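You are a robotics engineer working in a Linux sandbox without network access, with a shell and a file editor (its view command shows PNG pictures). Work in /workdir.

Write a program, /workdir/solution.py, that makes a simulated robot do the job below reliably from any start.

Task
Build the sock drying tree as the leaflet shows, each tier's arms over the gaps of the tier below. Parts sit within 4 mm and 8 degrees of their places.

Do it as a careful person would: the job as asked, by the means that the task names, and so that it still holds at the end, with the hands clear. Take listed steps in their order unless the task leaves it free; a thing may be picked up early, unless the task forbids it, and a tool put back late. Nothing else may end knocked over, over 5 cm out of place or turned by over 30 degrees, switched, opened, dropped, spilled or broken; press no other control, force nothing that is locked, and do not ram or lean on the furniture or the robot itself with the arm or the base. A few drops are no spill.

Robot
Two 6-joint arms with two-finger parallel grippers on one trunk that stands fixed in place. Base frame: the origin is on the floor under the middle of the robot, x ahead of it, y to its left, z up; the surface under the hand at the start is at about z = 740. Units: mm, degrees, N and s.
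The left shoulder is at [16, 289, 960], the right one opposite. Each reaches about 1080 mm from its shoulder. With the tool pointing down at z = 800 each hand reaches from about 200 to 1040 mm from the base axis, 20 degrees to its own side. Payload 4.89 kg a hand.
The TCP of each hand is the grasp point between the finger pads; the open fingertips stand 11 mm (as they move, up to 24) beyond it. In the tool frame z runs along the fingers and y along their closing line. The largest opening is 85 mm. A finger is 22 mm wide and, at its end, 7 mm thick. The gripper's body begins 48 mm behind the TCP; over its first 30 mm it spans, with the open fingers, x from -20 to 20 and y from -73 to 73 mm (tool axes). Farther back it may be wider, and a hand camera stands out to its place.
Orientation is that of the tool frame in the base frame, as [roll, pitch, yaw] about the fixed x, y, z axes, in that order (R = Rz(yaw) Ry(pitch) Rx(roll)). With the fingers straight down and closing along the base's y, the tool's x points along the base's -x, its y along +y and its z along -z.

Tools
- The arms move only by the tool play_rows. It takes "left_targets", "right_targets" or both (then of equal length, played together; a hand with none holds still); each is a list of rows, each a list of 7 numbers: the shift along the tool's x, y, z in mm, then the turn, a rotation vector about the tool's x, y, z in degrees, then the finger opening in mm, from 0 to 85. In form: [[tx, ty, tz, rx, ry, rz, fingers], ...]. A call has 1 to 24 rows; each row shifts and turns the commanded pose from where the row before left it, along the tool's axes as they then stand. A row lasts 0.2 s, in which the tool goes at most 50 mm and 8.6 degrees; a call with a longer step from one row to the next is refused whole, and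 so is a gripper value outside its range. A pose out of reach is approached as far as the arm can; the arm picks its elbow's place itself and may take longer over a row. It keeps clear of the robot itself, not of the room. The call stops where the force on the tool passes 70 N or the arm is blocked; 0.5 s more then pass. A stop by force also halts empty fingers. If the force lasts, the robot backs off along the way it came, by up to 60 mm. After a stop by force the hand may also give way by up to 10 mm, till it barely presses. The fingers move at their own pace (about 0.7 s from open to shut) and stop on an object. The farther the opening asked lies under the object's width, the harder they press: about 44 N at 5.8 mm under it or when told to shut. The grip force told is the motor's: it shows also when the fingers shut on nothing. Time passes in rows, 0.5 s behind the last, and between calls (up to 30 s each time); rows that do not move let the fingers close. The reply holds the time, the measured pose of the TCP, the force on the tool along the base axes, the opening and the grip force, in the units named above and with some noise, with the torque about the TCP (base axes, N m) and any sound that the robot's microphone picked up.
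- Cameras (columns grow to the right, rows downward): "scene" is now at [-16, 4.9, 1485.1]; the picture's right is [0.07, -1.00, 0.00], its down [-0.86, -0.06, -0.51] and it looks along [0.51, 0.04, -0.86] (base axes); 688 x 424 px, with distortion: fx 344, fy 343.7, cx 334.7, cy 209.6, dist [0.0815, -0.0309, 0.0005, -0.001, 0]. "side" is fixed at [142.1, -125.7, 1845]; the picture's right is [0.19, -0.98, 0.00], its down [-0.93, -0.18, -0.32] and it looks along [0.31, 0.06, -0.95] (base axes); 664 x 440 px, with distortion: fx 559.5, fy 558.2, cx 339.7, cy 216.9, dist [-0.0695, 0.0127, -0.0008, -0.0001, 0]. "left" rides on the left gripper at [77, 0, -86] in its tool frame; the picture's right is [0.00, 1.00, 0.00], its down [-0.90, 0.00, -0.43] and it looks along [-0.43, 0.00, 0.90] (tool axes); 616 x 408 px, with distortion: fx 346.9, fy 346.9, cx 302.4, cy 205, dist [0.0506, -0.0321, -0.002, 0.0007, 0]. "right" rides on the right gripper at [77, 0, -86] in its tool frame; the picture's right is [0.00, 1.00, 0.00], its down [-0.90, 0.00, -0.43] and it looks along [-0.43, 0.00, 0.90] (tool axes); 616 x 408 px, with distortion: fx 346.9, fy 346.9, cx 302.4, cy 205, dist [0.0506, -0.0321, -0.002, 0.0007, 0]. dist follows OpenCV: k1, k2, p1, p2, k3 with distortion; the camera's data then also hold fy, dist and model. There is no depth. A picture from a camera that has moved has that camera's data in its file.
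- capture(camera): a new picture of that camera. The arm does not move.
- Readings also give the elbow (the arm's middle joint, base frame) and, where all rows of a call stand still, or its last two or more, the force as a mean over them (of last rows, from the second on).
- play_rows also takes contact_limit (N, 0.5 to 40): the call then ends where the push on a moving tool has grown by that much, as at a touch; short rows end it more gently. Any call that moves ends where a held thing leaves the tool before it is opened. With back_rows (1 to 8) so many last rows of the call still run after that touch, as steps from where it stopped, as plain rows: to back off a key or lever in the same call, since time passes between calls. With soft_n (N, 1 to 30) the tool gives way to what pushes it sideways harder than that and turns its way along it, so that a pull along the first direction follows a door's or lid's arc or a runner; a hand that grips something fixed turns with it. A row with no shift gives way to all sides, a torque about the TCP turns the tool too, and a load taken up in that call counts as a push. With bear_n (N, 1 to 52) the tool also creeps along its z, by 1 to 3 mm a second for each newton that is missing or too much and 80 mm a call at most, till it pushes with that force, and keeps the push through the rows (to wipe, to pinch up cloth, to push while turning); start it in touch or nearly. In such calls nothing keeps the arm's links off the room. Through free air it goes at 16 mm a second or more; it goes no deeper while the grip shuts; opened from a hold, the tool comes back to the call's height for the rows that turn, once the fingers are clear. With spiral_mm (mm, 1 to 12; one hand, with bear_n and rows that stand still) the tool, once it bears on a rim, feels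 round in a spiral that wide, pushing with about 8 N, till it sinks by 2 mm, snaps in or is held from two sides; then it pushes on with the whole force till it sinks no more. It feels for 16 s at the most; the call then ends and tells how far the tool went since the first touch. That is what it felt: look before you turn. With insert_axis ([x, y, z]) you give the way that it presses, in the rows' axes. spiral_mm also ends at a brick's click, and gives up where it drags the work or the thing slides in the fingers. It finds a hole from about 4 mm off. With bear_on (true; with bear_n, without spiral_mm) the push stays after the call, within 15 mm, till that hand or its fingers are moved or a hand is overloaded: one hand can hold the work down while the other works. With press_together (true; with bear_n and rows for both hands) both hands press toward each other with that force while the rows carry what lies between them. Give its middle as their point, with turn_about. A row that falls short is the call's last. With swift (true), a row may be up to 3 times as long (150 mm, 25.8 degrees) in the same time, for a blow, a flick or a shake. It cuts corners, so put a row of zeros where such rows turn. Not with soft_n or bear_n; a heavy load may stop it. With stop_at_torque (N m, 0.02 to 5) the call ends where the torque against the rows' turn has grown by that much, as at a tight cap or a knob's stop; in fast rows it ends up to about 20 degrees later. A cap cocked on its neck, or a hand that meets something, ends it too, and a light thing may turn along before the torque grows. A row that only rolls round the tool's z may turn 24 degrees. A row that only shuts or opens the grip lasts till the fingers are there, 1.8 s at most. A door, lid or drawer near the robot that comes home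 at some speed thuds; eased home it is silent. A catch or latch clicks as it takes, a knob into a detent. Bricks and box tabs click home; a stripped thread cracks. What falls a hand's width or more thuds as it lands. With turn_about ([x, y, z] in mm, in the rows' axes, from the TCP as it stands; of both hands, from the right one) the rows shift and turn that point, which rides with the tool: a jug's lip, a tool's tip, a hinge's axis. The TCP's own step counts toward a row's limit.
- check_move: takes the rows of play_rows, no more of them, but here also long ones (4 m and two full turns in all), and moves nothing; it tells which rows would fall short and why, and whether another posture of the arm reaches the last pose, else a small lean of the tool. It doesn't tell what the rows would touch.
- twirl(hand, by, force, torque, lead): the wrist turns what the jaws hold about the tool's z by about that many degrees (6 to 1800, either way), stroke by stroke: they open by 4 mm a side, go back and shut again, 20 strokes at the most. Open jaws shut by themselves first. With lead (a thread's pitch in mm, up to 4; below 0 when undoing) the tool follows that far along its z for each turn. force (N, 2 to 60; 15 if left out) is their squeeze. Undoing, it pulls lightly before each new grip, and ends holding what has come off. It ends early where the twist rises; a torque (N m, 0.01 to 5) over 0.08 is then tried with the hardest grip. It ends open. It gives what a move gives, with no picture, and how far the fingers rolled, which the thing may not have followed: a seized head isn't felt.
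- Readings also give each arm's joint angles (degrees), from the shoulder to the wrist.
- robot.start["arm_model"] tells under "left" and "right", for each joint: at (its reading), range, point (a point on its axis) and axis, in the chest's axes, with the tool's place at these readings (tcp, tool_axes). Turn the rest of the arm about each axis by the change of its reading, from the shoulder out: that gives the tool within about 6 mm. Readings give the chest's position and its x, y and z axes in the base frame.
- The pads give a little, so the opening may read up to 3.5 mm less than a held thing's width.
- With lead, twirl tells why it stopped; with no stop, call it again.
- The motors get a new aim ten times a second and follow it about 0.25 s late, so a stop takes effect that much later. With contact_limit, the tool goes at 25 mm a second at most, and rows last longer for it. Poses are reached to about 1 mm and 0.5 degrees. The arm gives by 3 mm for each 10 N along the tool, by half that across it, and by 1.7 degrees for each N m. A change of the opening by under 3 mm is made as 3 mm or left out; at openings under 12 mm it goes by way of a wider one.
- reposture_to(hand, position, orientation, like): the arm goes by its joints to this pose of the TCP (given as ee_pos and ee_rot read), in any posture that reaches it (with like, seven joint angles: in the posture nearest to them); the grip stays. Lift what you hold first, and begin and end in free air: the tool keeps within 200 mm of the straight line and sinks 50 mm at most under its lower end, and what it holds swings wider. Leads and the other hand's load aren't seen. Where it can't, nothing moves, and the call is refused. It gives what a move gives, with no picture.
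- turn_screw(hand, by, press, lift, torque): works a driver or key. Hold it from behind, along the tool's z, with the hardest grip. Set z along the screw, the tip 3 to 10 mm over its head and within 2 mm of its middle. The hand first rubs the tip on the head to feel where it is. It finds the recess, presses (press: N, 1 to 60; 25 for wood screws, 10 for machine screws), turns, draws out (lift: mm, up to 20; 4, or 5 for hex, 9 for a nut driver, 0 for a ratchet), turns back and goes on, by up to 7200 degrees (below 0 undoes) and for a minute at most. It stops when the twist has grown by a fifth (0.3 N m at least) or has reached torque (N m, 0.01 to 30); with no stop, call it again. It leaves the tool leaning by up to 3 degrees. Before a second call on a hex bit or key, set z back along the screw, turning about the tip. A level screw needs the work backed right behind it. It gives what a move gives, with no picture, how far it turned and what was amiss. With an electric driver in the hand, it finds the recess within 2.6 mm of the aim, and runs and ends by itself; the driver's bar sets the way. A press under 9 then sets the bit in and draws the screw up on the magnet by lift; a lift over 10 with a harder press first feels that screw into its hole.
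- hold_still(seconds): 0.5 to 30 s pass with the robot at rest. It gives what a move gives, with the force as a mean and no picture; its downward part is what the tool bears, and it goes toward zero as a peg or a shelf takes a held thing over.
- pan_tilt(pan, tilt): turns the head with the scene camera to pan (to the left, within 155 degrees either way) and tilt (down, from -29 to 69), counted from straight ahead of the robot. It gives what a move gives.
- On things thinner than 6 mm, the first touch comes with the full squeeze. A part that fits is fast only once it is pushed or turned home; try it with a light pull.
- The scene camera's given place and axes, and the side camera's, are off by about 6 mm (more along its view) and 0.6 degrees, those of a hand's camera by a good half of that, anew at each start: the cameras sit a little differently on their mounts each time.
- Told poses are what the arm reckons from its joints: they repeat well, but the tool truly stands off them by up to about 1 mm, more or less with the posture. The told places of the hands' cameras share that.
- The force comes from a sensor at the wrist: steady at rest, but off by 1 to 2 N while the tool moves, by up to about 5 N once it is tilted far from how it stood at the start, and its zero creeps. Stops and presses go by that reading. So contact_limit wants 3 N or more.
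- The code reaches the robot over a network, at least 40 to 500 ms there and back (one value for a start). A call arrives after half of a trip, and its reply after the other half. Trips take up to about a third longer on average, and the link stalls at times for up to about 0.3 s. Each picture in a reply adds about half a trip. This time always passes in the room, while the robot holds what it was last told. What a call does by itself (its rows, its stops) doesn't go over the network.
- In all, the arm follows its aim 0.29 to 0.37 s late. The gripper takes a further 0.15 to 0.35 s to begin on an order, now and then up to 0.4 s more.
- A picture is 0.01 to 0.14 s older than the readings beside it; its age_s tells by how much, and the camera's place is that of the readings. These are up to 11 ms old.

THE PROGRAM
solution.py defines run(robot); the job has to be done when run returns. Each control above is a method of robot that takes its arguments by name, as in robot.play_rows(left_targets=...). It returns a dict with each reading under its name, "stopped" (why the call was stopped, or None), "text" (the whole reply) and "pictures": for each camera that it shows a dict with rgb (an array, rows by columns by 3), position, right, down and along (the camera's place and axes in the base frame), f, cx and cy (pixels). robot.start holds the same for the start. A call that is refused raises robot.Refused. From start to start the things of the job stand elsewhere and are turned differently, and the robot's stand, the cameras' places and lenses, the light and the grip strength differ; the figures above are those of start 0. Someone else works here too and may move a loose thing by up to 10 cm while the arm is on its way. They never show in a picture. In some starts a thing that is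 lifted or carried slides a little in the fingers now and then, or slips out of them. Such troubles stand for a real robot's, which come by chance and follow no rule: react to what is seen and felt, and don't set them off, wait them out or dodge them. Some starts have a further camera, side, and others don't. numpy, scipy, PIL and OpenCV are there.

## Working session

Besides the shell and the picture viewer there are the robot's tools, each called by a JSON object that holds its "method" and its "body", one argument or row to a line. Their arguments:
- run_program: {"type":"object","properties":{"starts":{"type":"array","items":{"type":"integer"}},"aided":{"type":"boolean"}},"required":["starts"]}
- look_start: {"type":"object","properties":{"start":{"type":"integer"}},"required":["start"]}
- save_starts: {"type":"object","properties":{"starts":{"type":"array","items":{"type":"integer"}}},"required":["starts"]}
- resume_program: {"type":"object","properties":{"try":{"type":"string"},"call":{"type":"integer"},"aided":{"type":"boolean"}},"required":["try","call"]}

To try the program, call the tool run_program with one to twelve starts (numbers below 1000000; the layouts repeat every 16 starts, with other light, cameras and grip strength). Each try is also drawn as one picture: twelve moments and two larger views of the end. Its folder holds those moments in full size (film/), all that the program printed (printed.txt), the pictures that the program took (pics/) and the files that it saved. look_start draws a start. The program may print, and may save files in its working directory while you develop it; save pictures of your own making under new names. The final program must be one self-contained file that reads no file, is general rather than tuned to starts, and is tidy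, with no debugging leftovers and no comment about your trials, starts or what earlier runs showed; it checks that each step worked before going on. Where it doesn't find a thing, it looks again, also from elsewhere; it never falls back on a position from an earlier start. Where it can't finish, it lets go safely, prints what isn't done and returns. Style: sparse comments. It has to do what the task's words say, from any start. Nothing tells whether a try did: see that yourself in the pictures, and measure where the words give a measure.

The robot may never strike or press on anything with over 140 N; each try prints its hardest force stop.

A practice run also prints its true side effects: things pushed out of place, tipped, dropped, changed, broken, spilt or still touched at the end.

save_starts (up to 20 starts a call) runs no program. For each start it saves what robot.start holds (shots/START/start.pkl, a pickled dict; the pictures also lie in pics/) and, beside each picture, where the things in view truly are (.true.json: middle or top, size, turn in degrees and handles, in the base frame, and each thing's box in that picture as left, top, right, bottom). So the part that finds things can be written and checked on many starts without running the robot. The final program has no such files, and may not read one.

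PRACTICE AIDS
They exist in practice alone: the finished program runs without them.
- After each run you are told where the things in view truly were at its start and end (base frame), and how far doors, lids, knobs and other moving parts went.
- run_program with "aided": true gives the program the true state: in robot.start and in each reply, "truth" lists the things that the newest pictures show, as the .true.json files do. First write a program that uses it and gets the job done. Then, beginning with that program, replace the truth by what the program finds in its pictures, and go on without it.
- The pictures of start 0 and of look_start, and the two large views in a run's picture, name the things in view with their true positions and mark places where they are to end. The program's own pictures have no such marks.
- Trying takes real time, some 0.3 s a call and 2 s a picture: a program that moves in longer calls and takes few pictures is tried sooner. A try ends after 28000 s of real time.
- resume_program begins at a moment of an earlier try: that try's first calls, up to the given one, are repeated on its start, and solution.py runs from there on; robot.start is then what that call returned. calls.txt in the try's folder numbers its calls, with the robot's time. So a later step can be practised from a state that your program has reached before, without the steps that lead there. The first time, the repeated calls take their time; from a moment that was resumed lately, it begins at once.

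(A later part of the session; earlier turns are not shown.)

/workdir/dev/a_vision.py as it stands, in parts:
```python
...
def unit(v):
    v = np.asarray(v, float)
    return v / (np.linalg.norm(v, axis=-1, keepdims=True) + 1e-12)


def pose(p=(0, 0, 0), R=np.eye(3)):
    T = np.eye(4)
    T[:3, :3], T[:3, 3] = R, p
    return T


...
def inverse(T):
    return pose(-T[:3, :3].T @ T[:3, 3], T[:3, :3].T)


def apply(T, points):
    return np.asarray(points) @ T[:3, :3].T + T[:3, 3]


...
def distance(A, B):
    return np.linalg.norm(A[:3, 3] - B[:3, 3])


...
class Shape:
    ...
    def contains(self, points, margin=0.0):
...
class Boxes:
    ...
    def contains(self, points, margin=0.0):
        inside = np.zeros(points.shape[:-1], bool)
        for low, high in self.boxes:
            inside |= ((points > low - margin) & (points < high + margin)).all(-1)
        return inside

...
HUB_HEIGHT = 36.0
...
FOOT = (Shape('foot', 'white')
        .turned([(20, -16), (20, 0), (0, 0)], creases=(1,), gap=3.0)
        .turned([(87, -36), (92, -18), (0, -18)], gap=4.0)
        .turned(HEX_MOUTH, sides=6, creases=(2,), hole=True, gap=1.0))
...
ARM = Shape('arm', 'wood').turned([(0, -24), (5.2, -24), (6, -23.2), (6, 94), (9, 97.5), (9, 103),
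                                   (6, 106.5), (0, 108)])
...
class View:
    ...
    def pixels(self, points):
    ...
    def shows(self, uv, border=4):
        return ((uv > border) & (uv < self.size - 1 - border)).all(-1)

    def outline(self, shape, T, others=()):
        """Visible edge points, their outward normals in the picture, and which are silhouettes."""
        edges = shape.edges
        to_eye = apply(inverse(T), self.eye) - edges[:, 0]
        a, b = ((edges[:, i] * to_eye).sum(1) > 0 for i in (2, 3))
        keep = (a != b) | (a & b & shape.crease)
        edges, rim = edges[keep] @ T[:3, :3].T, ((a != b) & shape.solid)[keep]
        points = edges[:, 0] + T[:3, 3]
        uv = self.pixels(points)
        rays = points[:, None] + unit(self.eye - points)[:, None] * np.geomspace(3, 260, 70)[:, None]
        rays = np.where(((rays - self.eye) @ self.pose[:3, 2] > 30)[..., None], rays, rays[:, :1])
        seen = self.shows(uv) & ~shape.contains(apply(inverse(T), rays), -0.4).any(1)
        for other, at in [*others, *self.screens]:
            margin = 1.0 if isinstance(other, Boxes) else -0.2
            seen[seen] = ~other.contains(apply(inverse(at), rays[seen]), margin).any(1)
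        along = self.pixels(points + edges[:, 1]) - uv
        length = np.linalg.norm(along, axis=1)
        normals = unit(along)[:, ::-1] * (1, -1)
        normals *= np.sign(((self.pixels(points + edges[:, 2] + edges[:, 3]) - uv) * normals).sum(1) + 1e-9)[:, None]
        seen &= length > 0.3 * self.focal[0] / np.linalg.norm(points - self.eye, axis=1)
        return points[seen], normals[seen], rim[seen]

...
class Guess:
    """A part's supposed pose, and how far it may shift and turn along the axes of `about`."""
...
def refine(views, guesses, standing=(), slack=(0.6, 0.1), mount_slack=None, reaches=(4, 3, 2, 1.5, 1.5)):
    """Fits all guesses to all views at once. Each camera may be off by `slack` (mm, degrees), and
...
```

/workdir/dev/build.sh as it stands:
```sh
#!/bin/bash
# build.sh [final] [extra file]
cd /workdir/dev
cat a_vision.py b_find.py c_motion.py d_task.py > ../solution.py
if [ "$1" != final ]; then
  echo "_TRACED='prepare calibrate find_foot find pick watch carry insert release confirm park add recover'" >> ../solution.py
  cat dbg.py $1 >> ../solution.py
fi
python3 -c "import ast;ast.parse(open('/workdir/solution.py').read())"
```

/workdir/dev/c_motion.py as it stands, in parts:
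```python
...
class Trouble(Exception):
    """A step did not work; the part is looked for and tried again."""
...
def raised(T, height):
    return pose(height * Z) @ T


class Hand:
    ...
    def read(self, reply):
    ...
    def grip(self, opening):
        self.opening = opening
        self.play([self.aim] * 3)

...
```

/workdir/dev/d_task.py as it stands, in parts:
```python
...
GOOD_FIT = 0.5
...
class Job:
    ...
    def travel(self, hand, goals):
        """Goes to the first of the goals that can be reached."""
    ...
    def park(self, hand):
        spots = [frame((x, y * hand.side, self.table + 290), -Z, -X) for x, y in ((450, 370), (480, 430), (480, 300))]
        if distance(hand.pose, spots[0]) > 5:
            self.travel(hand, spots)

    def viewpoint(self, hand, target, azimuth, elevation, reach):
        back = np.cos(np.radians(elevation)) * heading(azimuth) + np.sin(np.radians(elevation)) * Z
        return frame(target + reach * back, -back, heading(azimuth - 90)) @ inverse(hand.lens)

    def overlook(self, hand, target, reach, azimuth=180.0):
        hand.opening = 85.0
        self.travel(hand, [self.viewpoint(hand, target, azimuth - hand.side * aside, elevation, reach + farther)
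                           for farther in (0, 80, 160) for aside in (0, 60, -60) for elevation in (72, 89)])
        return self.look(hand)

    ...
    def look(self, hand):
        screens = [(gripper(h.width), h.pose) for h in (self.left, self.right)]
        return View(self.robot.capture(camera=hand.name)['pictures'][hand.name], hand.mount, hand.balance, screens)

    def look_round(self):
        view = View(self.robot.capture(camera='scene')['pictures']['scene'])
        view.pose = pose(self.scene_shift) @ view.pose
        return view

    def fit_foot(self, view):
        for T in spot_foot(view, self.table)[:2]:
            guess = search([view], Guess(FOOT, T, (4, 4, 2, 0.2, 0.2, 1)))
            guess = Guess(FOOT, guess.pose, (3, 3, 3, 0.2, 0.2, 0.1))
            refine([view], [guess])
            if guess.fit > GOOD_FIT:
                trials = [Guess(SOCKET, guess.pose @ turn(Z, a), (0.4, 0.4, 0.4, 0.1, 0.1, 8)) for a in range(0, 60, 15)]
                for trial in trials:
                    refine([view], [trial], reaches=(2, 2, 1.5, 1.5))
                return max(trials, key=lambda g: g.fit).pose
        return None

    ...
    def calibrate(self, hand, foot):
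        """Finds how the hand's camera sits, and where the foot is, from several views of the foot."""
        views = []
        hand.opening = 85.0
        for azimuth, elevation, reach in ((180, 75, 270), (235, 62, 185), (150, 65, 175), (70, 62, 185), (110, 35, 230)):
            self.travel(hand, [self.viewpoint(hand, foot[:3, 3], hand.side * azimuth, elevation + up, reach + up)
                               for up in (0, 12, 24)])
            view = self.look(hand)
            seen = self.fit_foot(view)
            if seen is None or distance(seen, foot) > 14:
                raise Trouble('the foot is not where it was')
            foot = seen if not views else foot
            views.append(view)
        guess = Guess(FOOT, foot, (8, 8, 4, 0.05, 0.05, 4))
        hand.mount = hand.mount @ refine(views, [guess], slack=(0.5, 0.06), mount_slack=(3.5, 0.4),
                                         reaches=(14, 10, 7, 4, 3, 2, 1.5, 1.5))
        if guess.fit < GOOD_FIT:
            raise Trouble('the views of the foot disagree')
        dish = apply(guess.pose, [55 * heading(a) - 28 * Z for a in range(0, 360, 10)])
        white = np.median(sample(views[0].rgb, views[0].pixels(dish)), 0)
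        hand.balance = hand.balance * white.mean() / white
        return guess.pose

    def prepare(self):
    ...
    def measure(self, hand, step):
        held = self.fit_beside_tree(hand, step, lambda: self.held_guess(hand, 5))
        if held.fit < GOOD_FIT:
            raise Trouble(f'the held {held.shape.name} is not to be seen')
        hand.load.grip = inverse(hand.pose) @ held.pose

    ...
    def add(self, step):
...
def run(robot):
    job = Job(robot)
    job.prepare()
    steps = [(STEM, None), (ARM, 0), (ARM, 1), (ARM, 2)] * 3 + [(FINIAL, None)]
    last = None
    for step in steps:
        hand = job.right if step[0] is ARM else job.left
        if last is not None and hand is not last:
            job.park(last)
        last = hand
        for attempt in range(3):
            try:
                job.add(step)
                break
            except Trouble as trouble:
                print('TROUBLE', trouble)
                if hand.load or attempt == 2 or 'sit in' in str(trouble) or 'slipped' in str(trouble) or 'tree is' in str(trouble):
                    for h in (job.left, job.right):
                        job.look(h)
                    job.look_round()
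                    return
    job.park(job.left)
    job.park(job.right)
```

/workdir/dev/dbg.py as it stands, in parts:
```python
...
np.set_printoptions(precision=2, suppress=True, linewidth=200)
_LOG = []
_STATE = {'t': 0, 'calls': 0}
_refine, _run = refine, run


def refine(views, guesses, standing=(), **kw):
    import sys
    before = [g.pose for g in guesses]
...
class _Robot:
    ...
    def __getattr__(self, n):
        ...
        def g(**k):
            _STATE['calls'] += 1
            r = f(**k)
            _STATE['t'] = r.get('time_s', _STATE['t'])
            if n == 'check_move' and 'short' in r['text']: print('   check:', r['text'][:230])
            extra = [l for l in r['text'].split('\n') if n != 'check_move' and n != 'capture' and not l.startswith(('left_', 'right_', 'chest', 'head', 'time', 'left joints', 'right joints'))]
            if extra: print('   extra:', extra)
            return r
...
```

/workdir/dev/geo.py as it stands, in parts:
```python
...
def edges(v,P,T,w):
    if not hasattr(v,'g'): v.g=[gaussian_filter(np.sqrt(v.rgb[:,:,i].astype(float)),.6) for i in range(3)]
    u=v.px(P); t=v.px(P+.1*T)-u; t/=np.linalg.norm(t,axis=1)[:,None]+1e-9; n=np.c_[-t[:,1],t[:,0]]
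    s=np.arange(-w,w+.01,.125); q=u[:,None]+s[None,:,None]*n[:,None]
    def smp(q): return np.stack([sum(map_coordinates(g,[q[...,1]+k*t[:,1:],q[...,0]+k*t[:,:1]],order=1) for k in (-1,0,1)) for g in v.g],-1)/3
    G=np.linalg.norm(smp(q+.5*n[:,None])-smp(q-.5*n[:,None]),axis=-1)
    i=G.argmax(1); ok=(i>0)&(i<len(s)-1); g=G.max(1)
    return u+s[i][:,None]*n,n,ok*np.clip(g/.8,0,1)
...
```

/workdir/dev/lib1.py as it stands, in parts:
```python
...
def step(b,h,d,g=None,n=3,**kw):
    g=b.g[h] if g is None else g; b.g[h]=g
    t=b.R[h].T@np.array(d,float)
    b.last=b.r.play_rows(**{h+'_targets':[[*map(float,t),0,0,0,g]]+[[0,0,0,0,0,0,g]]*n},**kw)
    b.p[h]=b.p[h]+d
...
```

View /tmp/v.png

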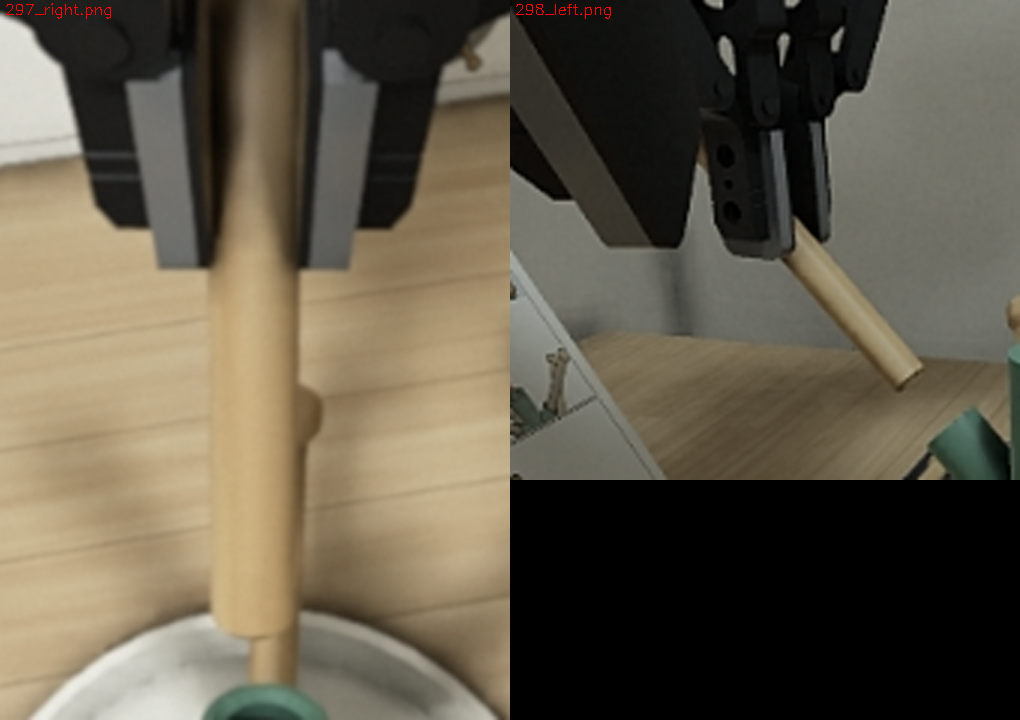

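```bash
cd /workdir/dev; python3 - <<'E'
s=open('a_vision.py').read()
old=s[s.index("        rays = points[:, None] + unit(self.eye"):s.index("        along = self.pixels(points + edges[:, 1]) - uv")]
s=s.replace(old,'''        reach = unit(self.eye - points)[:, None] * np.geomspace(3, 260, 70)[:, None]
        before, behind = points[:, None] + reach, points[:, None] - reach
        before = np.where(((before - self.eye) @ self.pose[:3, 2] > 30)[..., None], before, before[:, :1])
        seen = self.shows(uv) & ~shape.contains(apply(inverse(T), before), -0.4).any(1)
        for other, at in [*others, *self.screens]:
            margin = 1.0 if isinstance(other, Boxes) else -0.2
            seen[seen] = ~other.contains(apply(inverse(at), before[seen]), margin).any(1)
            if other is shape is ARM:
                seen[seen] = ~other.contains(apply(inverse(at), behind[seen]), 2.5).any(1)
''')
open('a_vision.py','w').write(s)
s=open('d_task.py').read()
a=s.index("        views = []\n        hand.opening = 85.0"); b=s.index("        dish = apply(guess.pose")
s=s[:a]+'''        views = []
        hand.opening = 85.0
        for azimuth, elevation, reach in ((180, 75, 270), (235, 62, 185), (150, 65, 175), (70, 62, 185), (110, 35, 230)):
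            self.travel(hand, [self.viewpoint(hand, foot[:3, 3], hand.side * azimuth, elevation + up, reach + up)
                               for up in (0, 12, 24)])
            views.append(self.look(hand))
            seen = self.fit_foot(views[-1])
            if seen is None or distance(seen, foot) > 20:
                raise Trouble('the foot is not where it was')
            if len(views) == 1:
                foot = raised(seen, self.table + HUB_HEIGHT - seen[2, 3])
                hand.mount = hand.mount @ pose((foot[:3, 3] - seen[:3, 3]) @ views[0].pose[:3, :3])
            for view in views:
                view.pose = view.told @ hand.mount
            guess = Guess(FOOT, foot, (8, 8, 4, 0.05, 0.05, 4))
            hand.mount = hand.mount @ refine(views, [guess], slack=(0.5, 0.06), mount_slack=(3.5, 0.4),
                                             reaches=(12, 8, 5, 3, 2, 1.5, 1.5))
            foot = guess.pose
        if guess.fit < GOOD_FIT:
            raise Trouble('the views of the foot disagree')
'''+s[b:]
s=s.replace("(4, 4, 2, 0.2, 0.2, 1)))","(4, 4, 4, 0.2, 0.2, 1)))")
s=s.replace("""        if held.fit < GOOD_FIT:
""","""        if held.fit < GOOD_FIT - 0.15:
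""")
a=s.index("        for attempt in range(3):\n            try:\n                job.add(step)"); b=s.index("    job.park(job.left)\n    job.park(job.right)")
s=s[:a]+'''        for attempt in range(3):
            try:
                job.add(step)
                break
            except Trouble as trouble:
                print('TROUBLE', trouble)
                slipped = 'slipped' in str(trouble)
                for h in (job.left, job.right):
                    job.look(h)
                job.look_round()
                if slipped:
                    hand.load = None
                    job.loose[step[0]] = []
                    at = hand.pose[:3, 3].copy()
                    hand.grip(85.0)
                    job.overlook(hand, np.r_[at[:2], 745], 330)
                if hand.load or attempt == 2 or 'sit in' in str(trouble) or 'tree is' in str(trouble):
                    return
'''+s[b:]
open('d_task.py','w').write(s)
s=open('dbg.py').read()
s=s.replace("_LOG = []\n","""_LOG = []
_F = open('log.txt', 'w')
_print = print
def print(*a, **k):
    _print(*a, file=_F, flush=True)
    if not str(a[0]).startswith(('  ', '>')): _print(*a, '@%d' % _STATE['calls'])
""")
s=s.replace("            _STATE['calls'] += 1\n","            _STATE['calls'] += n != 'check_move'\n")
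open('dbg.py','w').write(s)
E
./build.sh; grep -c . ../runs/009_start1/calls.txt; grep -c check_move ../runs/009_start1/calls.txt
```

```text
58
18
```

```bash
cd /workdir/dev; sed -i "s/_STATE\['calls'\] += n != 'check_move'/_STATE['calls'] += 1/" dbg.py; ./build.sh
```

```text
(no output)
```

{"method": "run_program", "body": {
  "starts": [0,1,4,5,6,7,8,9]
}}

```text
start 0: the program ran to its end; ended at 136 s after 89 calls; force stops 0; side effects: none; picture: runs/010_start0/film.png
truly, at the start (base frame, mm): drying tree foot middle [413.0, 2.0, 758.0], turned 89.0 degrees; tree stem middle [482.0, 235.0, 784.0], turned -76.0 degrees; wooden arm middle [275.0, -251.0, 762.0], turned 177.0 degrees; wooden arm middle [308.0, -253.0, 762.0], turned -3.0 degrees; wooden arm middle [340.0, -254.0, 762.0], turned -3.0 degrees; tree stem middle [390.0, 327.0, 784.0], turned -36.0 degrees; wooden arm middle [372.0, -256.0, 762.0], turned -3.0 degrees; wooden arm middle [403.0, -258.0, 762.0], turned -3.0 degrees; wooden arm middle [434.0, -259.0, 762.0], turned 177.0 degrees; tree stem middle [298.0, 223.0, 784.0], turned -106.0 degrees; wooden arm middle [467.0, -261.0, 762.0], turned -3.0 degrees; wooden arm middle [499.0, -262.0, 762.0], turned -3.0 degrees; wooden arm middle [530.0, -264.0, 762.0], turned 177.0 degrees; wooden finial middle [278.0, 340.0, 767.0], turned -86.0 degrees; drying tree leaflet middle [768.0, 17.0, 873.0], turned -90.0 degrees; grey dowel tray middle [403.0, -260.0, 751.0], turned -93.0 degrees
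truly, at the end (base frame, mm): drying tree foot middle [413.0, 2.0, 758.0], turned 89.0 degrees; tree stem middle [482.0, 235.0, 784.0], turned -76.0 degrees; wooden arm middle [275.0, -251.0, 762.0], turned 177.0 degrees; wooden arm middle [308.0, -253.0, 762.0], turned -3.0 degrees; wooden arm middle [340.0, -254.0, 762.0], turned -3.0 degrees; tree stem middle [390.0, 327.0, 784.0], turned -36.0 degrees; wooden arm middle [372.0, -256.0, 762.0], turned -3.0 degrees; wooden arm middle [403.0, -258.0, 762.0], turned -3.0 degrees; wooden arm middle [434.0, -259.0, 762.0], turned 177.0 degrees; tree stem middle [413.0, -6.0, 797.0], turned -92.0 degrees; wooden arm middle [467.0, -261.0, 762.0], turned -3.0 degrees; wooden arm middle [499.0, -262.0, 762.0], turned -3.0 degrees; wooden arm middle [530.0, -264.0, 762.0], turned 177.0 degrees; wooden finial middle [278.0, 340.0, 767.0], turned -86.0 degrees; grey stem tray middle [387.0, 282.0, 751.0], turned -86.0 degrees; grey dowel tray middle [403.0, -260.0, 751.0], turned -93.0 degrees
TROUBLE the arm is out of reach @76
TROUBLE the arm is out of reach @81
TROUBLE the arm is out of reach @86
END t=135 calls=89 cpu=35 @89

start 1: the program ran to its end; ended at 183 s after 132 calls; force stops 0; side effects: tree arm is still touched; picture: runs/010_start1/film.png
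truly, at the start (base frame, mm): drying tree foot middle [344.0, -7.0, 758.0], turned 82.0 degrees; tree stem middle [513.0, 278.0, 784.0], turned -80.0 degrees; wooden arm middle [284.0, -336.0, 762.0], turned -171.0 degrees; wooden arm middle [316.0, -331.0, 762.0], turned 9.0 degrees; wooden arm middle [348.0, -326.0, 762.0], turned 9.0 degrees; tree stem middle [427.0, 376.0, 784.0], turned -40.0 degrees; wooden arm middle [380.0, -321.0, 762.0], turned 9.0 degrees; wooden arm middle [411.0, -315.0, 762.0], turned 9.0 degrees; wooden arm middle [442.0, -310.0, 762.0], turned -171.0 degrees; tree stem middle [328.0, 277.0, 784.0], turned -110.0 degrees; wooden arm middle [474.0, -305.0, 762.0], turned 9.0 degrees; wooden arm middle [506.0, -300.0, 762.0], turned 9.0 degrees; wooden arm middle [536.0, -295.0, 762.0], turned -171.0 degrees; wooden finial middle [315.0, 395.0, 767.0], turned -90.0 degrees; drying tree leaflet middle [788.0, 30.0, 873.0], turned -108.0 degrees; grey dowel tray middle [411.0, -317.0, 751.0], turned -81.0 degrees
truly, at the end (base frame, mm): drying tree foot middle [344.0, -7.0, 758.0], turned 82.0 degrees; tree stem middle [513.0, 278.0, 784.0], turned -80.0 degrees; wooden arm middle [283.0, -337.0, 832.0], turned -171.0 degrees; wooden arm middle [315.0, -331.0, 762.0], turned -171.0 degrees; wooden arm middle [346.0, -326.0, 762.0], turned -171.0 degrees; tree stem middle [427.0, 376.0, 784.0], turned -40.0 degrees; wooden arm middle [378.0, -321.0, 762.0], turned -171.0 degrees; wooden arm middle [410.0, -316.0, 762.0], turned -171.0 degrees; wooden arm middle [441.0, -310.0, 762.0], turned -171.0 degrees; tree stem middle [343.0, -15.0, 797.0], turned -99.0 degrees; wooden arm middle [473.0, -305.0, 762.0], turned -171.0 degrees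; wooden arm middle [504.0, -300.0, 762.0], turned -171.0 degrees; wooden arm middle [536.0, -295.0, 762.0], turned -171.0 degrees; wooden finial middle [315.0, 395.0, 767.0], turned -90.0 degrees; grey dowel tray middle [410.0, -318.0, 751.0], turned -81.0 degrees; grey stem tray middle [421.0, 331.0, 751.0], turned -90.0 degrees
TROUBLE the socket is out of reach @129
END t=158 calls=132 cpu=47 @132

start 4: the program ran to its end; ended at 351 s after 193 calls; force stops 0; side effects: tree arm is still touched; picture: runs/010_start4/film.png
truly, at the start (base frame, mm): drying tree foot middle [526.0, -23.0, 758.0], turned -20.0 degrees; tree stem middle [596.0, 223.0, 784.0], turned -86.0 degrees; wooden arm middle [375.0, -314.0, 762.0], turned -176.0 degrees; wooden arm middle [408.0, -312.0, 762.0], turned 4.0 degrees; wooden arm middle [440.0, -310.0, 762.0], turned 4.0 degrees; tree stem middle [520.0, 328.0, 784.0], turned -46.0 degrees; wooden arm middle [472.0, -308.0, 762.0], turned 4.0 degrees; wooden arm middle [504.0, -306.0, 762.0], turned 4.0 degrees; wooden arm middle [535.0, -304.0, 762.0], turned -176.0 degrees; tree stem middle [412.0, 241.0, 784.0], turned -116.0 degrees; wooden arm middle [568.0, -302.0, 762.0], turned 4.0 degrees; wooden arm middle [600.0, -300.0, 762.0], turned 4.0 degrees; wooden arm middle [631.0, -298.0, 762.0], turned -176.0 degrees; wooden finial middle [411.0, 359.0, 767.0], turned -96.0 degrees; grey dowel tray middle [503.0, -308.0, 751.0], turned -86.0 degrees; grey stem tray middle [510.0, 284.0, 751.0], turned -96.0 degrees
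truly, at the end (base frame, mm): drying tree foot middle [527.0, -23.0, 758.0], turned -20.0 degrees; tree stem middle [596.0, 223.0, 784.0], turned -86.0 degrees; wooden arm middle [590.0, -46.0, 835.0], turned 176.0 degrees; wooden arm middle [515.0, 44.0, 835.0], turned -96.0 degrees; wooden arm middle [475.0, -66.0, 835.0], turned 56.0 degrees; tree stem middle [528.0, -30.0, 857.0], turned -80.0 degrees; wooden arm middle [543.0, -113.0, 923.0], turned 88.0 degrees; wooden arm middle [506.0, -305.0, 762.0], turned 4.0 degrees; wooden arm middle [537.0, -304.0, 762.0], turned -176.0 degrees; tree stem middle [520.0, -28.0, 797.0], turned -140.0 degrees; wooden arm middle [570.0, -301.0, 762.0], turned 4.0 degrees; wooden arm middle [602.0, -299.0, 762.0], turned 4.0 degrees; wooden arm middle [633.0, -297.0, 762.0], turned 4.0 degrees; wooden finial middle [411.0, 359.0, 767.0], turned -96.0 degrees; grey dowel tray middle [505.0, -307.0, 751.0], turned -86.0 degrees; grey stem tray middle [510.0, 284.0, 751.0], turned -96.0 degrees
TROUBLE the arm does not go in @190
END t=350 calls=193 cpu=64 @193

start 5: the program ran to its end; ended at 740 s after 334 calls; force stops 0; side effects: none; picture: runs/010_start5/film.png
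truly, at the start (base frame, mm): drying tree foot middle [493.0, -57.0, 758.0], turned 75.0 degrees; tree stem middle [530.0, 209.0, 784.0], turned -76.0 degrees; wooden arm middle [331.0, -390.0, 762.0], turned -175.0 degrees; wooden arm middle [364.0, -387.0, 762.0], turned 5.0 degrees; wooden arm middle [395.0, -385.0, 762.0], turned 5.0 degrees; tree stem middle [438.0, 301.0, 784.0], turned -36.0 degrees; wooden arm middle [427.0, -382.0, 762.0], turned 5.0 degrees; wooden arm middle [459.0, -379.0, 762.0], turned 5.0 degrees; wooden arm middle [490.0, -376.0, 762.0], turned -175.0 degrees; tree stem middle [346.0, 198.0, 784.0], turned -106.0 degrees; wooden arm middle [523.0, -373.0, 762.0], turned 5.0 degrees; wooden arm middle [555.0, -370.0, 762.0], turned 5.0 degrees; wooden arm middle [586.0, -368.0, 762.0], turned -175.0 degrees; wooden finial middle [326.0, 314.0, 767.0], turned -86.0 degrees; drying tree leaflet middle [838.0, -14.0, 873.0], turned -108.0 degrees; grey dowel tray middle [459.0, -381.0, 751.0], turned -85.0 degrees
truly, at the end (base frame, mm): drying tree foot middle [493.0, -57.0, 758.0], turned 75.0 degrees; tree stem middle [492.0, -65.0, 917.0], turned -103.0 degrees; wooden arm middle [559.0, -39.0, 835.0], turned -149.0 degrees; wooden arm middle [445.0, -10.0, 835.0], turned -61.0 degrees; wooden arm middle [477.0, -123.0, 835.0], turned 59.0 degrees; tree stem middle [500.0, -63.0, 857.0], turned -43.0 degrees; wooden arm middle [509.0, 9.0, 895.0], turned -87.0 degrees; wooden arm middle [429.0, -77.0, 895.0], turned 1.0 degrees; wooden arm middle [543.0, -103.0, 895.0], turned 153.0 degrees; tree stem middle [492.0, -65.0, 797.0], turned -104.0 degrees; wooden arm middle [559.0, -37.0, 955.0], turned -146.0 degrees; wooden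 arm middle [444.0, -11.0, 955.0], turned -29.0 degrees; wooden arm middle [479.0, -123.0, 955.0], turned 94.0 degrees; wooden finial middle [494.0, -57.0, 966.0], turned -88.0 degrees; grey dowel tray middle [456.0, -381.0, 751.0], turned -85.0 degrees; grey stem tray middle [435.0, 256.0, 751.0], turned -86.0 degrees
END t=740 calls=334 cpu=98 @334

start 6: the program ran to its end; ended at 347 s after 170 calls; force stops 0; side effects: tree arm is still touched; picture: runs/010_start6/film.png
truly, at the start (base frame, mm): drying tree foot middle [447.0, 66.0, 758.0], turned 109.0 degrees; tree stem middle [528.0, 363.0, 784.0], turned -78.0 degrees; wooden arm middle [337.0, -256.0, 762.0], turned -176.0 degrees; wooden arm middle [370.0, -253.0, 762.0], turned 4.0 degrees; wooden arm middle [402.0, -251.0, 762.0], turned 4.0 degrees; tree stem middle [439.0, 457.0, 784.0], turned -38.0 degrees; wooden arm middle [434.0, -248.0, 762.0], turned 4.0 degrees; wooden arm middle [466.0, -246.0, 762.0], turned 4.0 degrees; wooden arm middle [497.0, -244.0, 762.0], turned -176.0 degrees; tree stem middle [344.0, 356.0, 784.0], turned -108.0 degrees; wooden arm middle [530.0, -241.0, 762.0], turned 4.0 degrees; wooden arm middle [561.0, -239.0, 762.0], turned 4.0 degrees; wooden arm middle [592.0, -236.0, 762.0], turned -176.0 degrees; wooden finial middle [327.0, 474.0, 767.0], turned -88.0 degrees; drying tree leaflet middle [822.0, 55.0, 873.0], turned -90.0 degrees; grey stem tray middle [434.0, 412.0, 751.0], turned -88.0 degrees
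truly, at the end (base frame, mm): drying tree foot middle [447.0, 66.0, 758.0], turned 109.0 degrees; tree stem middle [528.0, 363.0, 784.0], turned -78.0 degrees; wooden arm middle [426.0, 130.0, 835.0], turned -60.0 degrees; wooden arm middle [401.0, 16.0, 835.0], turned 92.0 degrees; wooden arm middle [513.0, 51.0, 835.0], turned -176.0 degrees; tree stem middle [449.0, 58.0, 857.0], turned -72.0 degrees; wooden arm middle [431.0, -248.0, 919.0], turned -179.0 degrees; wooden arm middle [464.0, -246.0, 762.0], turned -176.0 degrees; wooden arm middle [496.0, -244.0, 762.0], turned -176.0 degrees; tree stem middle [441.0, 60.0, 797.0], turned -132.0 degrees; wooden arm middle [528.0, -241.0, 762.0], turned -176.0 degrees; wooden arm middle [560.0, -239.0, 762.0], turned -176.0 degrees; wooden arm middle [592.0, -236.0, 762.0], turned -176.0 degrees; wooden finial middle [327.0, 474.0, 767.0], turned -88.0 degrees; grey dowel tray middle [465.0, -248.0, 751.0], turned -86.0 degrees; grey stem tray middle [434.0, 412.0, 751.0], turned -88.0 degrees
TROUBLE the right hand was stopped: stopped in row 6 (right hand): the arm was blocked; the commanded pose is now the measured one @167
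END t=346 calls=170 cpu=53 @170

start 7: the program ran to its end; ended at 650 s after 326 calls; force stops 0; side effects: none; picture: runs/010_start7/film.png
truly, at the start (base frame, mm): drying tree foot middle [482.0, 46.0, 758.0], turned -94.0 degrees; tree stem middle [560.0, 310.0, 784.0], turned -73.0 degrees; wooden arm middle [333.0, -251.0, 762.0], turned -170.0 degrees; wooden arm middle [366.0, -245.0, 762.0], turned 10.0 degrees; wooden arm middle [397.0, -239.0, 762.0], turned 10.0 degrees; tree stem middle [463.0, 396.0, 784.0], turned -33.0 degrees; wooden arm middle [429.0, -234.0, 762.0], turned 10.0 degrees; wooden arm middle [460.0, -228.0, 762.0], turned 10.0 degrees; wooden arm middle [491.0, -222.0, 762.0], turned -170.0 degrees; tree stem middle [377.0, 287.0, 784.0], turned -103.0 degrees; wooden arm middle [523.0, -216.0, 762.0], turned 10.0 degrees; wooden arm middle [555.0, -211.0, 762.0], turned 10.0 degrees; wooden arm middle [585.0, -205.0, 762.0], turned -170.0 degrees; wooden finial middle [350.0, 403.0, 767.0], turned -83.0 degrees; grey stem tray middle [463.0, 351.0, 751.0], turned -83.0 degrees; grey dowel tray middle [460.0, -230.0, 751.0], turned -80.0 degrees
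truly, at the end (base frame, mm): drying tree foot middle [482.0, 46.0, 758.0], turned -94.0 degrees; tree stem middle [482.0, 38.0, 917.0], turned -92.0 degrees; wooden arm middle [542.0, 77.0, 835.0], turned -136.0 degrees; wooden arm middle [425.0, 83.0, 835.0], turned -49.0 degrees; wooden arm middle [479.0, -22.0, 835.0], turned 71.0 degrees; tree stem middle [489.0, 42.0, 857.0], turned -32.0 degrees; wooden arm middle [540.0, 10.0, 895.0], turned 132.0 degrees; wooden arm middle [484.0, 114.0, 895.0], turned -108.0 degrees; wooden arm middle [422.0, 14.0, 895.0], turned -17.0 degrees; tree stem middle [482.0, 38.0, 797.0], turned -93.0 degrees; wooden arm middle [542.0, 78.0, 955.0], turned -168.0 degrees; wooden arm middle [424.0, 82.0, 955.0], turned -51.0 degrees; wooden arm middle [480.0, -22.0, 955.0], turned 104.0 degrees; wooden finial middle [482.0, 46.0, 966.0], turned -85.0 degrees; grey stem tray middle [463.0, 351.0, 751.0], turned -83.0 degrees; grey dowel tray middle [465.0, -229.0, 751.0], turned -80.0 degrees
END t=650 calls=326 cpu=98 @326

start 8: the program ran to its end; ended at 157 s after 85 calls; force stops 0; side effects: none; picture: runs/010_start8/film.png
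truly, at the start (base frame, mm): drying tree foot middle [385.0, 19.0, 758.0], turned -21.0 degrees; tree stem middle [496.0, 241.0, 784.0], turned -88.0 degrees; wooden arm middle [289.0, -272.0, 762.0], turned -180.0 degrees; wooden arm middle [322.0, -272.0, 762.0], turned 0.0 degrees; wooden arm middle [354.0, -272.0, 762.0], turned 0.0 degrees; tree stem middle [425.0, 349.0, 784.0], turned -48.0 degrees; wooden arm middle [386.0, -272.0, 762.0], turned 0.0 degrees; wooden arm middle [418.0, -271.0, 762.0], turned 0.0 degrees; wooden arm middle [449.0, -271.0, 762.0], turned -180.0 degrees; tree stem middle [313.0, 266.0, 784.0], turned -118.0 degrees; wooden arm middle [482.0, -271.0, 762.0], turned 0.0 degrees; wooden arm middle [514.0, -271.0, 762.0], turned 0.0 degrees; wooden arm middle [545.0, -271.0, 762.0], turned -180.0 degrees; wooden finial middle [317.0, 384.0, 767.0], turned -98.0 degrees; drying tree leaflet middle [771.0, 11.0, 873.0], turned -78.0 degrees; grey dowel tray middle [418.0, -273.0, 751.0], turned -90.0 degrees
truly, at the end (base frame, mm): drying tree foot middle [385.0, 19.0, 758.0], turned -21.0 degrees; tree stem middle [496.0, 241.0, 784.0], turned -88.0 degrees; wooden arm middle [289.0, -272.0, 762.0], turned -180.0 degrees; wooden arm middle [322.0, -272.0, 762.0], turned 0.0 degrees; wooden arm middle [354.0, -272.0, 762.0], turned 0.0 degrees; tree stem middle [425.0, 349.0, 784.0], turned -48.0 degrees; wooden arm middle [386.0, -272.0, 762.0], turned 0.0 degrees; wooden arm middle [418.0, -271.0, 762.0], turned 0.0 degrees; wooden arm middle [449.0, -271.0, 762.0], turned -180.0 degrees; tree stem middle [378.0, 14.0, 797.0], turned -141.0 degrees; wooden arm middle [482.0, -271.0, 762.0], turned 0.0 degrees; wooden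 arm middle [514.0, -271.0, 762.0], turned 0.0 degrees; wooden arm middle [545.0, -271.0, 762.0], turned -180.0 degrees; wooden finial middle [317.0, 384.0, 767.0], turned -98.0 degrees; grey stem tray middle [413.0, 306.0, 751.0], turned -98.0 degrees; grey dowel tray middle [418.0, -273.0, 751.0], turned -90.0 degrees
TROUBLE the arm is out of reach @72
TROUBLE the arm is out of reach @77
TROUBLE the arm is out of reach @82
END t=156 calls=85 cpu=35 @85

start 9: the program ran to its end; ended at 672 s after 323 calls; force stops 0; side effects: tree arm is still touched; picture: runs/010_start9/film.png
truly, at the start (base frame, mm): drying tree foot middle [505.0, 52.0, 758.0], turned 70.0 degrees; tree stem middle [528.0, 266.0, 784.0], turned -82.0 degrees; wooden arm middle [330.0, -251.0, 762.0], turned -172.0 degrees; wooden arm middle [363.0, -246.0, 762.0], turned 8.0 degrees; wooden arm middle [394.0, -242.0, 762.0], turned 8.0 degrees; tree stem middle [447.0, 367.0, 784.0], turned -42.0 degrees; wooden arm middle [426.0, -237.0, 762.0], turned 8.0 degrees; wooden arm middle [458.0, -233.0, 762.0], turned 8.0 degrees; wooden arm middle [488.0, -228.0, 762.0], turned -172.0 degrees; tree stem middle [344.0, 274.0, 784.0], turned -112.0 degrees; wooden arm middle [521.0, -224.0, 762.0], turned 8.0 degrees; wooden arm middle [553.0, -219.0, 762.0], turned 8.0 degrees; wooden arm middle [584.0, -215.0, 762.0], turned -172.0 degrees; wooden finial middle [337.0, 392.0, 767.0], turned -92.0 degrees; grey dowel tray middle [458.0, -235.0, 751.0], turned -82.0 degrees; drying tree leaflet middle [816.0, 4.0, 873.0], turned -99.0 degrees
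truly, at the end (base frame, mm): drying tree foot middle [505.0, 52.0, 758.0], turned 70.0 degrees; tree stem middle [503.0, 44.0, 917.0], turned -106.0 degrees; wooden arm middle [571.0, 66.0, 835.0], turned -155.0 degrees; wooden arm middle [460.0, 102.0, 835.0], turned -65.0 degrees; wooden arm middle [484.0, -13.0, 835.0], turned 55.0 degrees; tree stem middle [511.0, 46.0, 857.0], turned -46.0 degrees; wooden arm middle [524.0, 117.0, 895.0], turned -123.0 degrees; wooden arm middle [439.0, 36.0, 895.0], turned -3.0 degrees; wooden arm middle [552.0, 3.0, 895.0], turned 150.0 degrees; tree stem middle [502.0, 44.0, 797.0], turned -108.0 degrees; wooden arm middle [571.0, 69.0, 955.0], turned -149.0 degrees; wooden arm middle [458.0, 101.0, 955.0], turned -36.0 degrees; wooden arm middle [481.0, -35.0, 984.0], turned 86.0 degrees; wooden finial middle [337.0, 392.0, 767.0], turned -92.0 degrees; grey stem tray middle [439.0, 323.0, 751.0], turned -92.0 degrees; grey dowel tray middle [456.0, -235.0, 751.0], turned -82.0 degrees
TROUBLE the arm does not go in @320
END t=671 calls=323 cpu=98 @323
```

```bash
cd /workdir/runs; for s in 0 1 8; do echo == $s; grep -v 'fit#' 010_start$s/log.txt | tail -14 | cut -c1-330; done
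```

```text
== 0
> watch left arm/0 t=125 call=79 cpu=35
   play l 4  [369.  163.2 919.7] e [-0.5 -0.  -0.3] 0.2 F [0.1 0.6 0.6] w 85.2 
> pick right arm t=133 call=81 cpu=35
  !! pick the arm is out of reach
  !! add the arm is out of reach
TROUBLE the arm is out of reach
> add arm/0 t=133 call=84 cpu=35
> watch left arm/0 t=133 call=84 cpu=35
   play l 4  [369.  163.2 919.7] e [-0.5 -0.  -0.3] 0.2 F [0.1 0.6 0.7] w 85.2 
> pick right arm t=135 call=86 cpu=35
  !! pick the arm is out of reach
  !! add the arm is out of reach
TROUBLE the arm is out of reach
END t=135 calls=89 cpu=35
== 1
   check: right hand would fall short: row 2, 3 (row 2: the arm would meet the robot's body; short by 7.0 mm and 0.0 degrees; another posture of the arm reaches the last pose)
   check: right hand would fall short: row 2, 3 (row 2: the arm would meet the robot's body; short by 7.0 mm and 0.0 degrees; another posture of the arm reaches the last pose)
   check: right hand would fall short: row 2, 3 (row 2: the arm would meet the robot's body; short by 7.0 mm and 0.0 degrees; another posture of the arm reaches the last pose)
   check: right hand would fall short: row 2, 3 (row 2: the arm would meet the robot's body; short by 31.0 mm and 0.0 degrees; another posture of the arm reaches the last pose)
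   check: right hand would fall short: row 2, 3 (row 2: the arm would meet the robot's body; short by 6.0 mm and 0.0 degrees; another posture of the arm reaches the last pose)
   check: right hand would fall short: row 2, 3 (row 2: the arm would meet the robot's body; short by 30.0 mm and 0.0 degrees; another posture of the arm reaches the last pose)
   check: right hand would fall short: row 2, 3 (row 2: the arm would meet the robot's body; short by 30.0 mm and 0.0 degrees; another posture of the arm reaches the last pose)
   check: right hand would fall short: row 2, 3 (row 2: the arm would meet the robot's body; short by 29.0 mm and 0.0 degrees; another posture of the arm reaches the last pose)
   check: right hand would fall short: row 2, 3 (row 2: the arm would meet the robot's body; short by 29.0 mm and 0.0 degrees; another posture of the arm reaches the last pose)
   check: right hand would fall short: row 2, 3 (row 2: the arm would meet the robot's body; short by 29.0 mm and 0.0 degrees; another posture of the arm reaches the last pose)
  !! carry the socket is out of reach
  !! add the socket is out of reach
TROUBLE the socket is out of reach
END t=158 calls=132 cpu=47
== 8
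> watch left arm/0 t=141 call=75 cpu=34
   play l 4  [340.7 180.6 919.8] e [-0.2 -1.  -0.1] 0.1 F [-1.1 -0.   1.2] w 84.7 
> pick right arm t=152 call=77 cpu=34
  !! pick the arm is out of reach
  !! add the arm is out of reach
TROUBLE the arm is out of reach
> add arm/0 t=152 call=80 cpu=34
> watch left arm/0 t=152 call=80 cpu=34
   play l 4  [340.7 180.6 919.8] e [-0.2 -1.  -0.1] 0.1 F [-1.  -0.   1.2] w 84.7 
> pick right arm t=156 call=82 cpu=34
  !! pick the arm is out of reach
  !! add the arm is out of reach
TROUBLE the arm is out of reach
END t=156 calls=85 cpu=35
```

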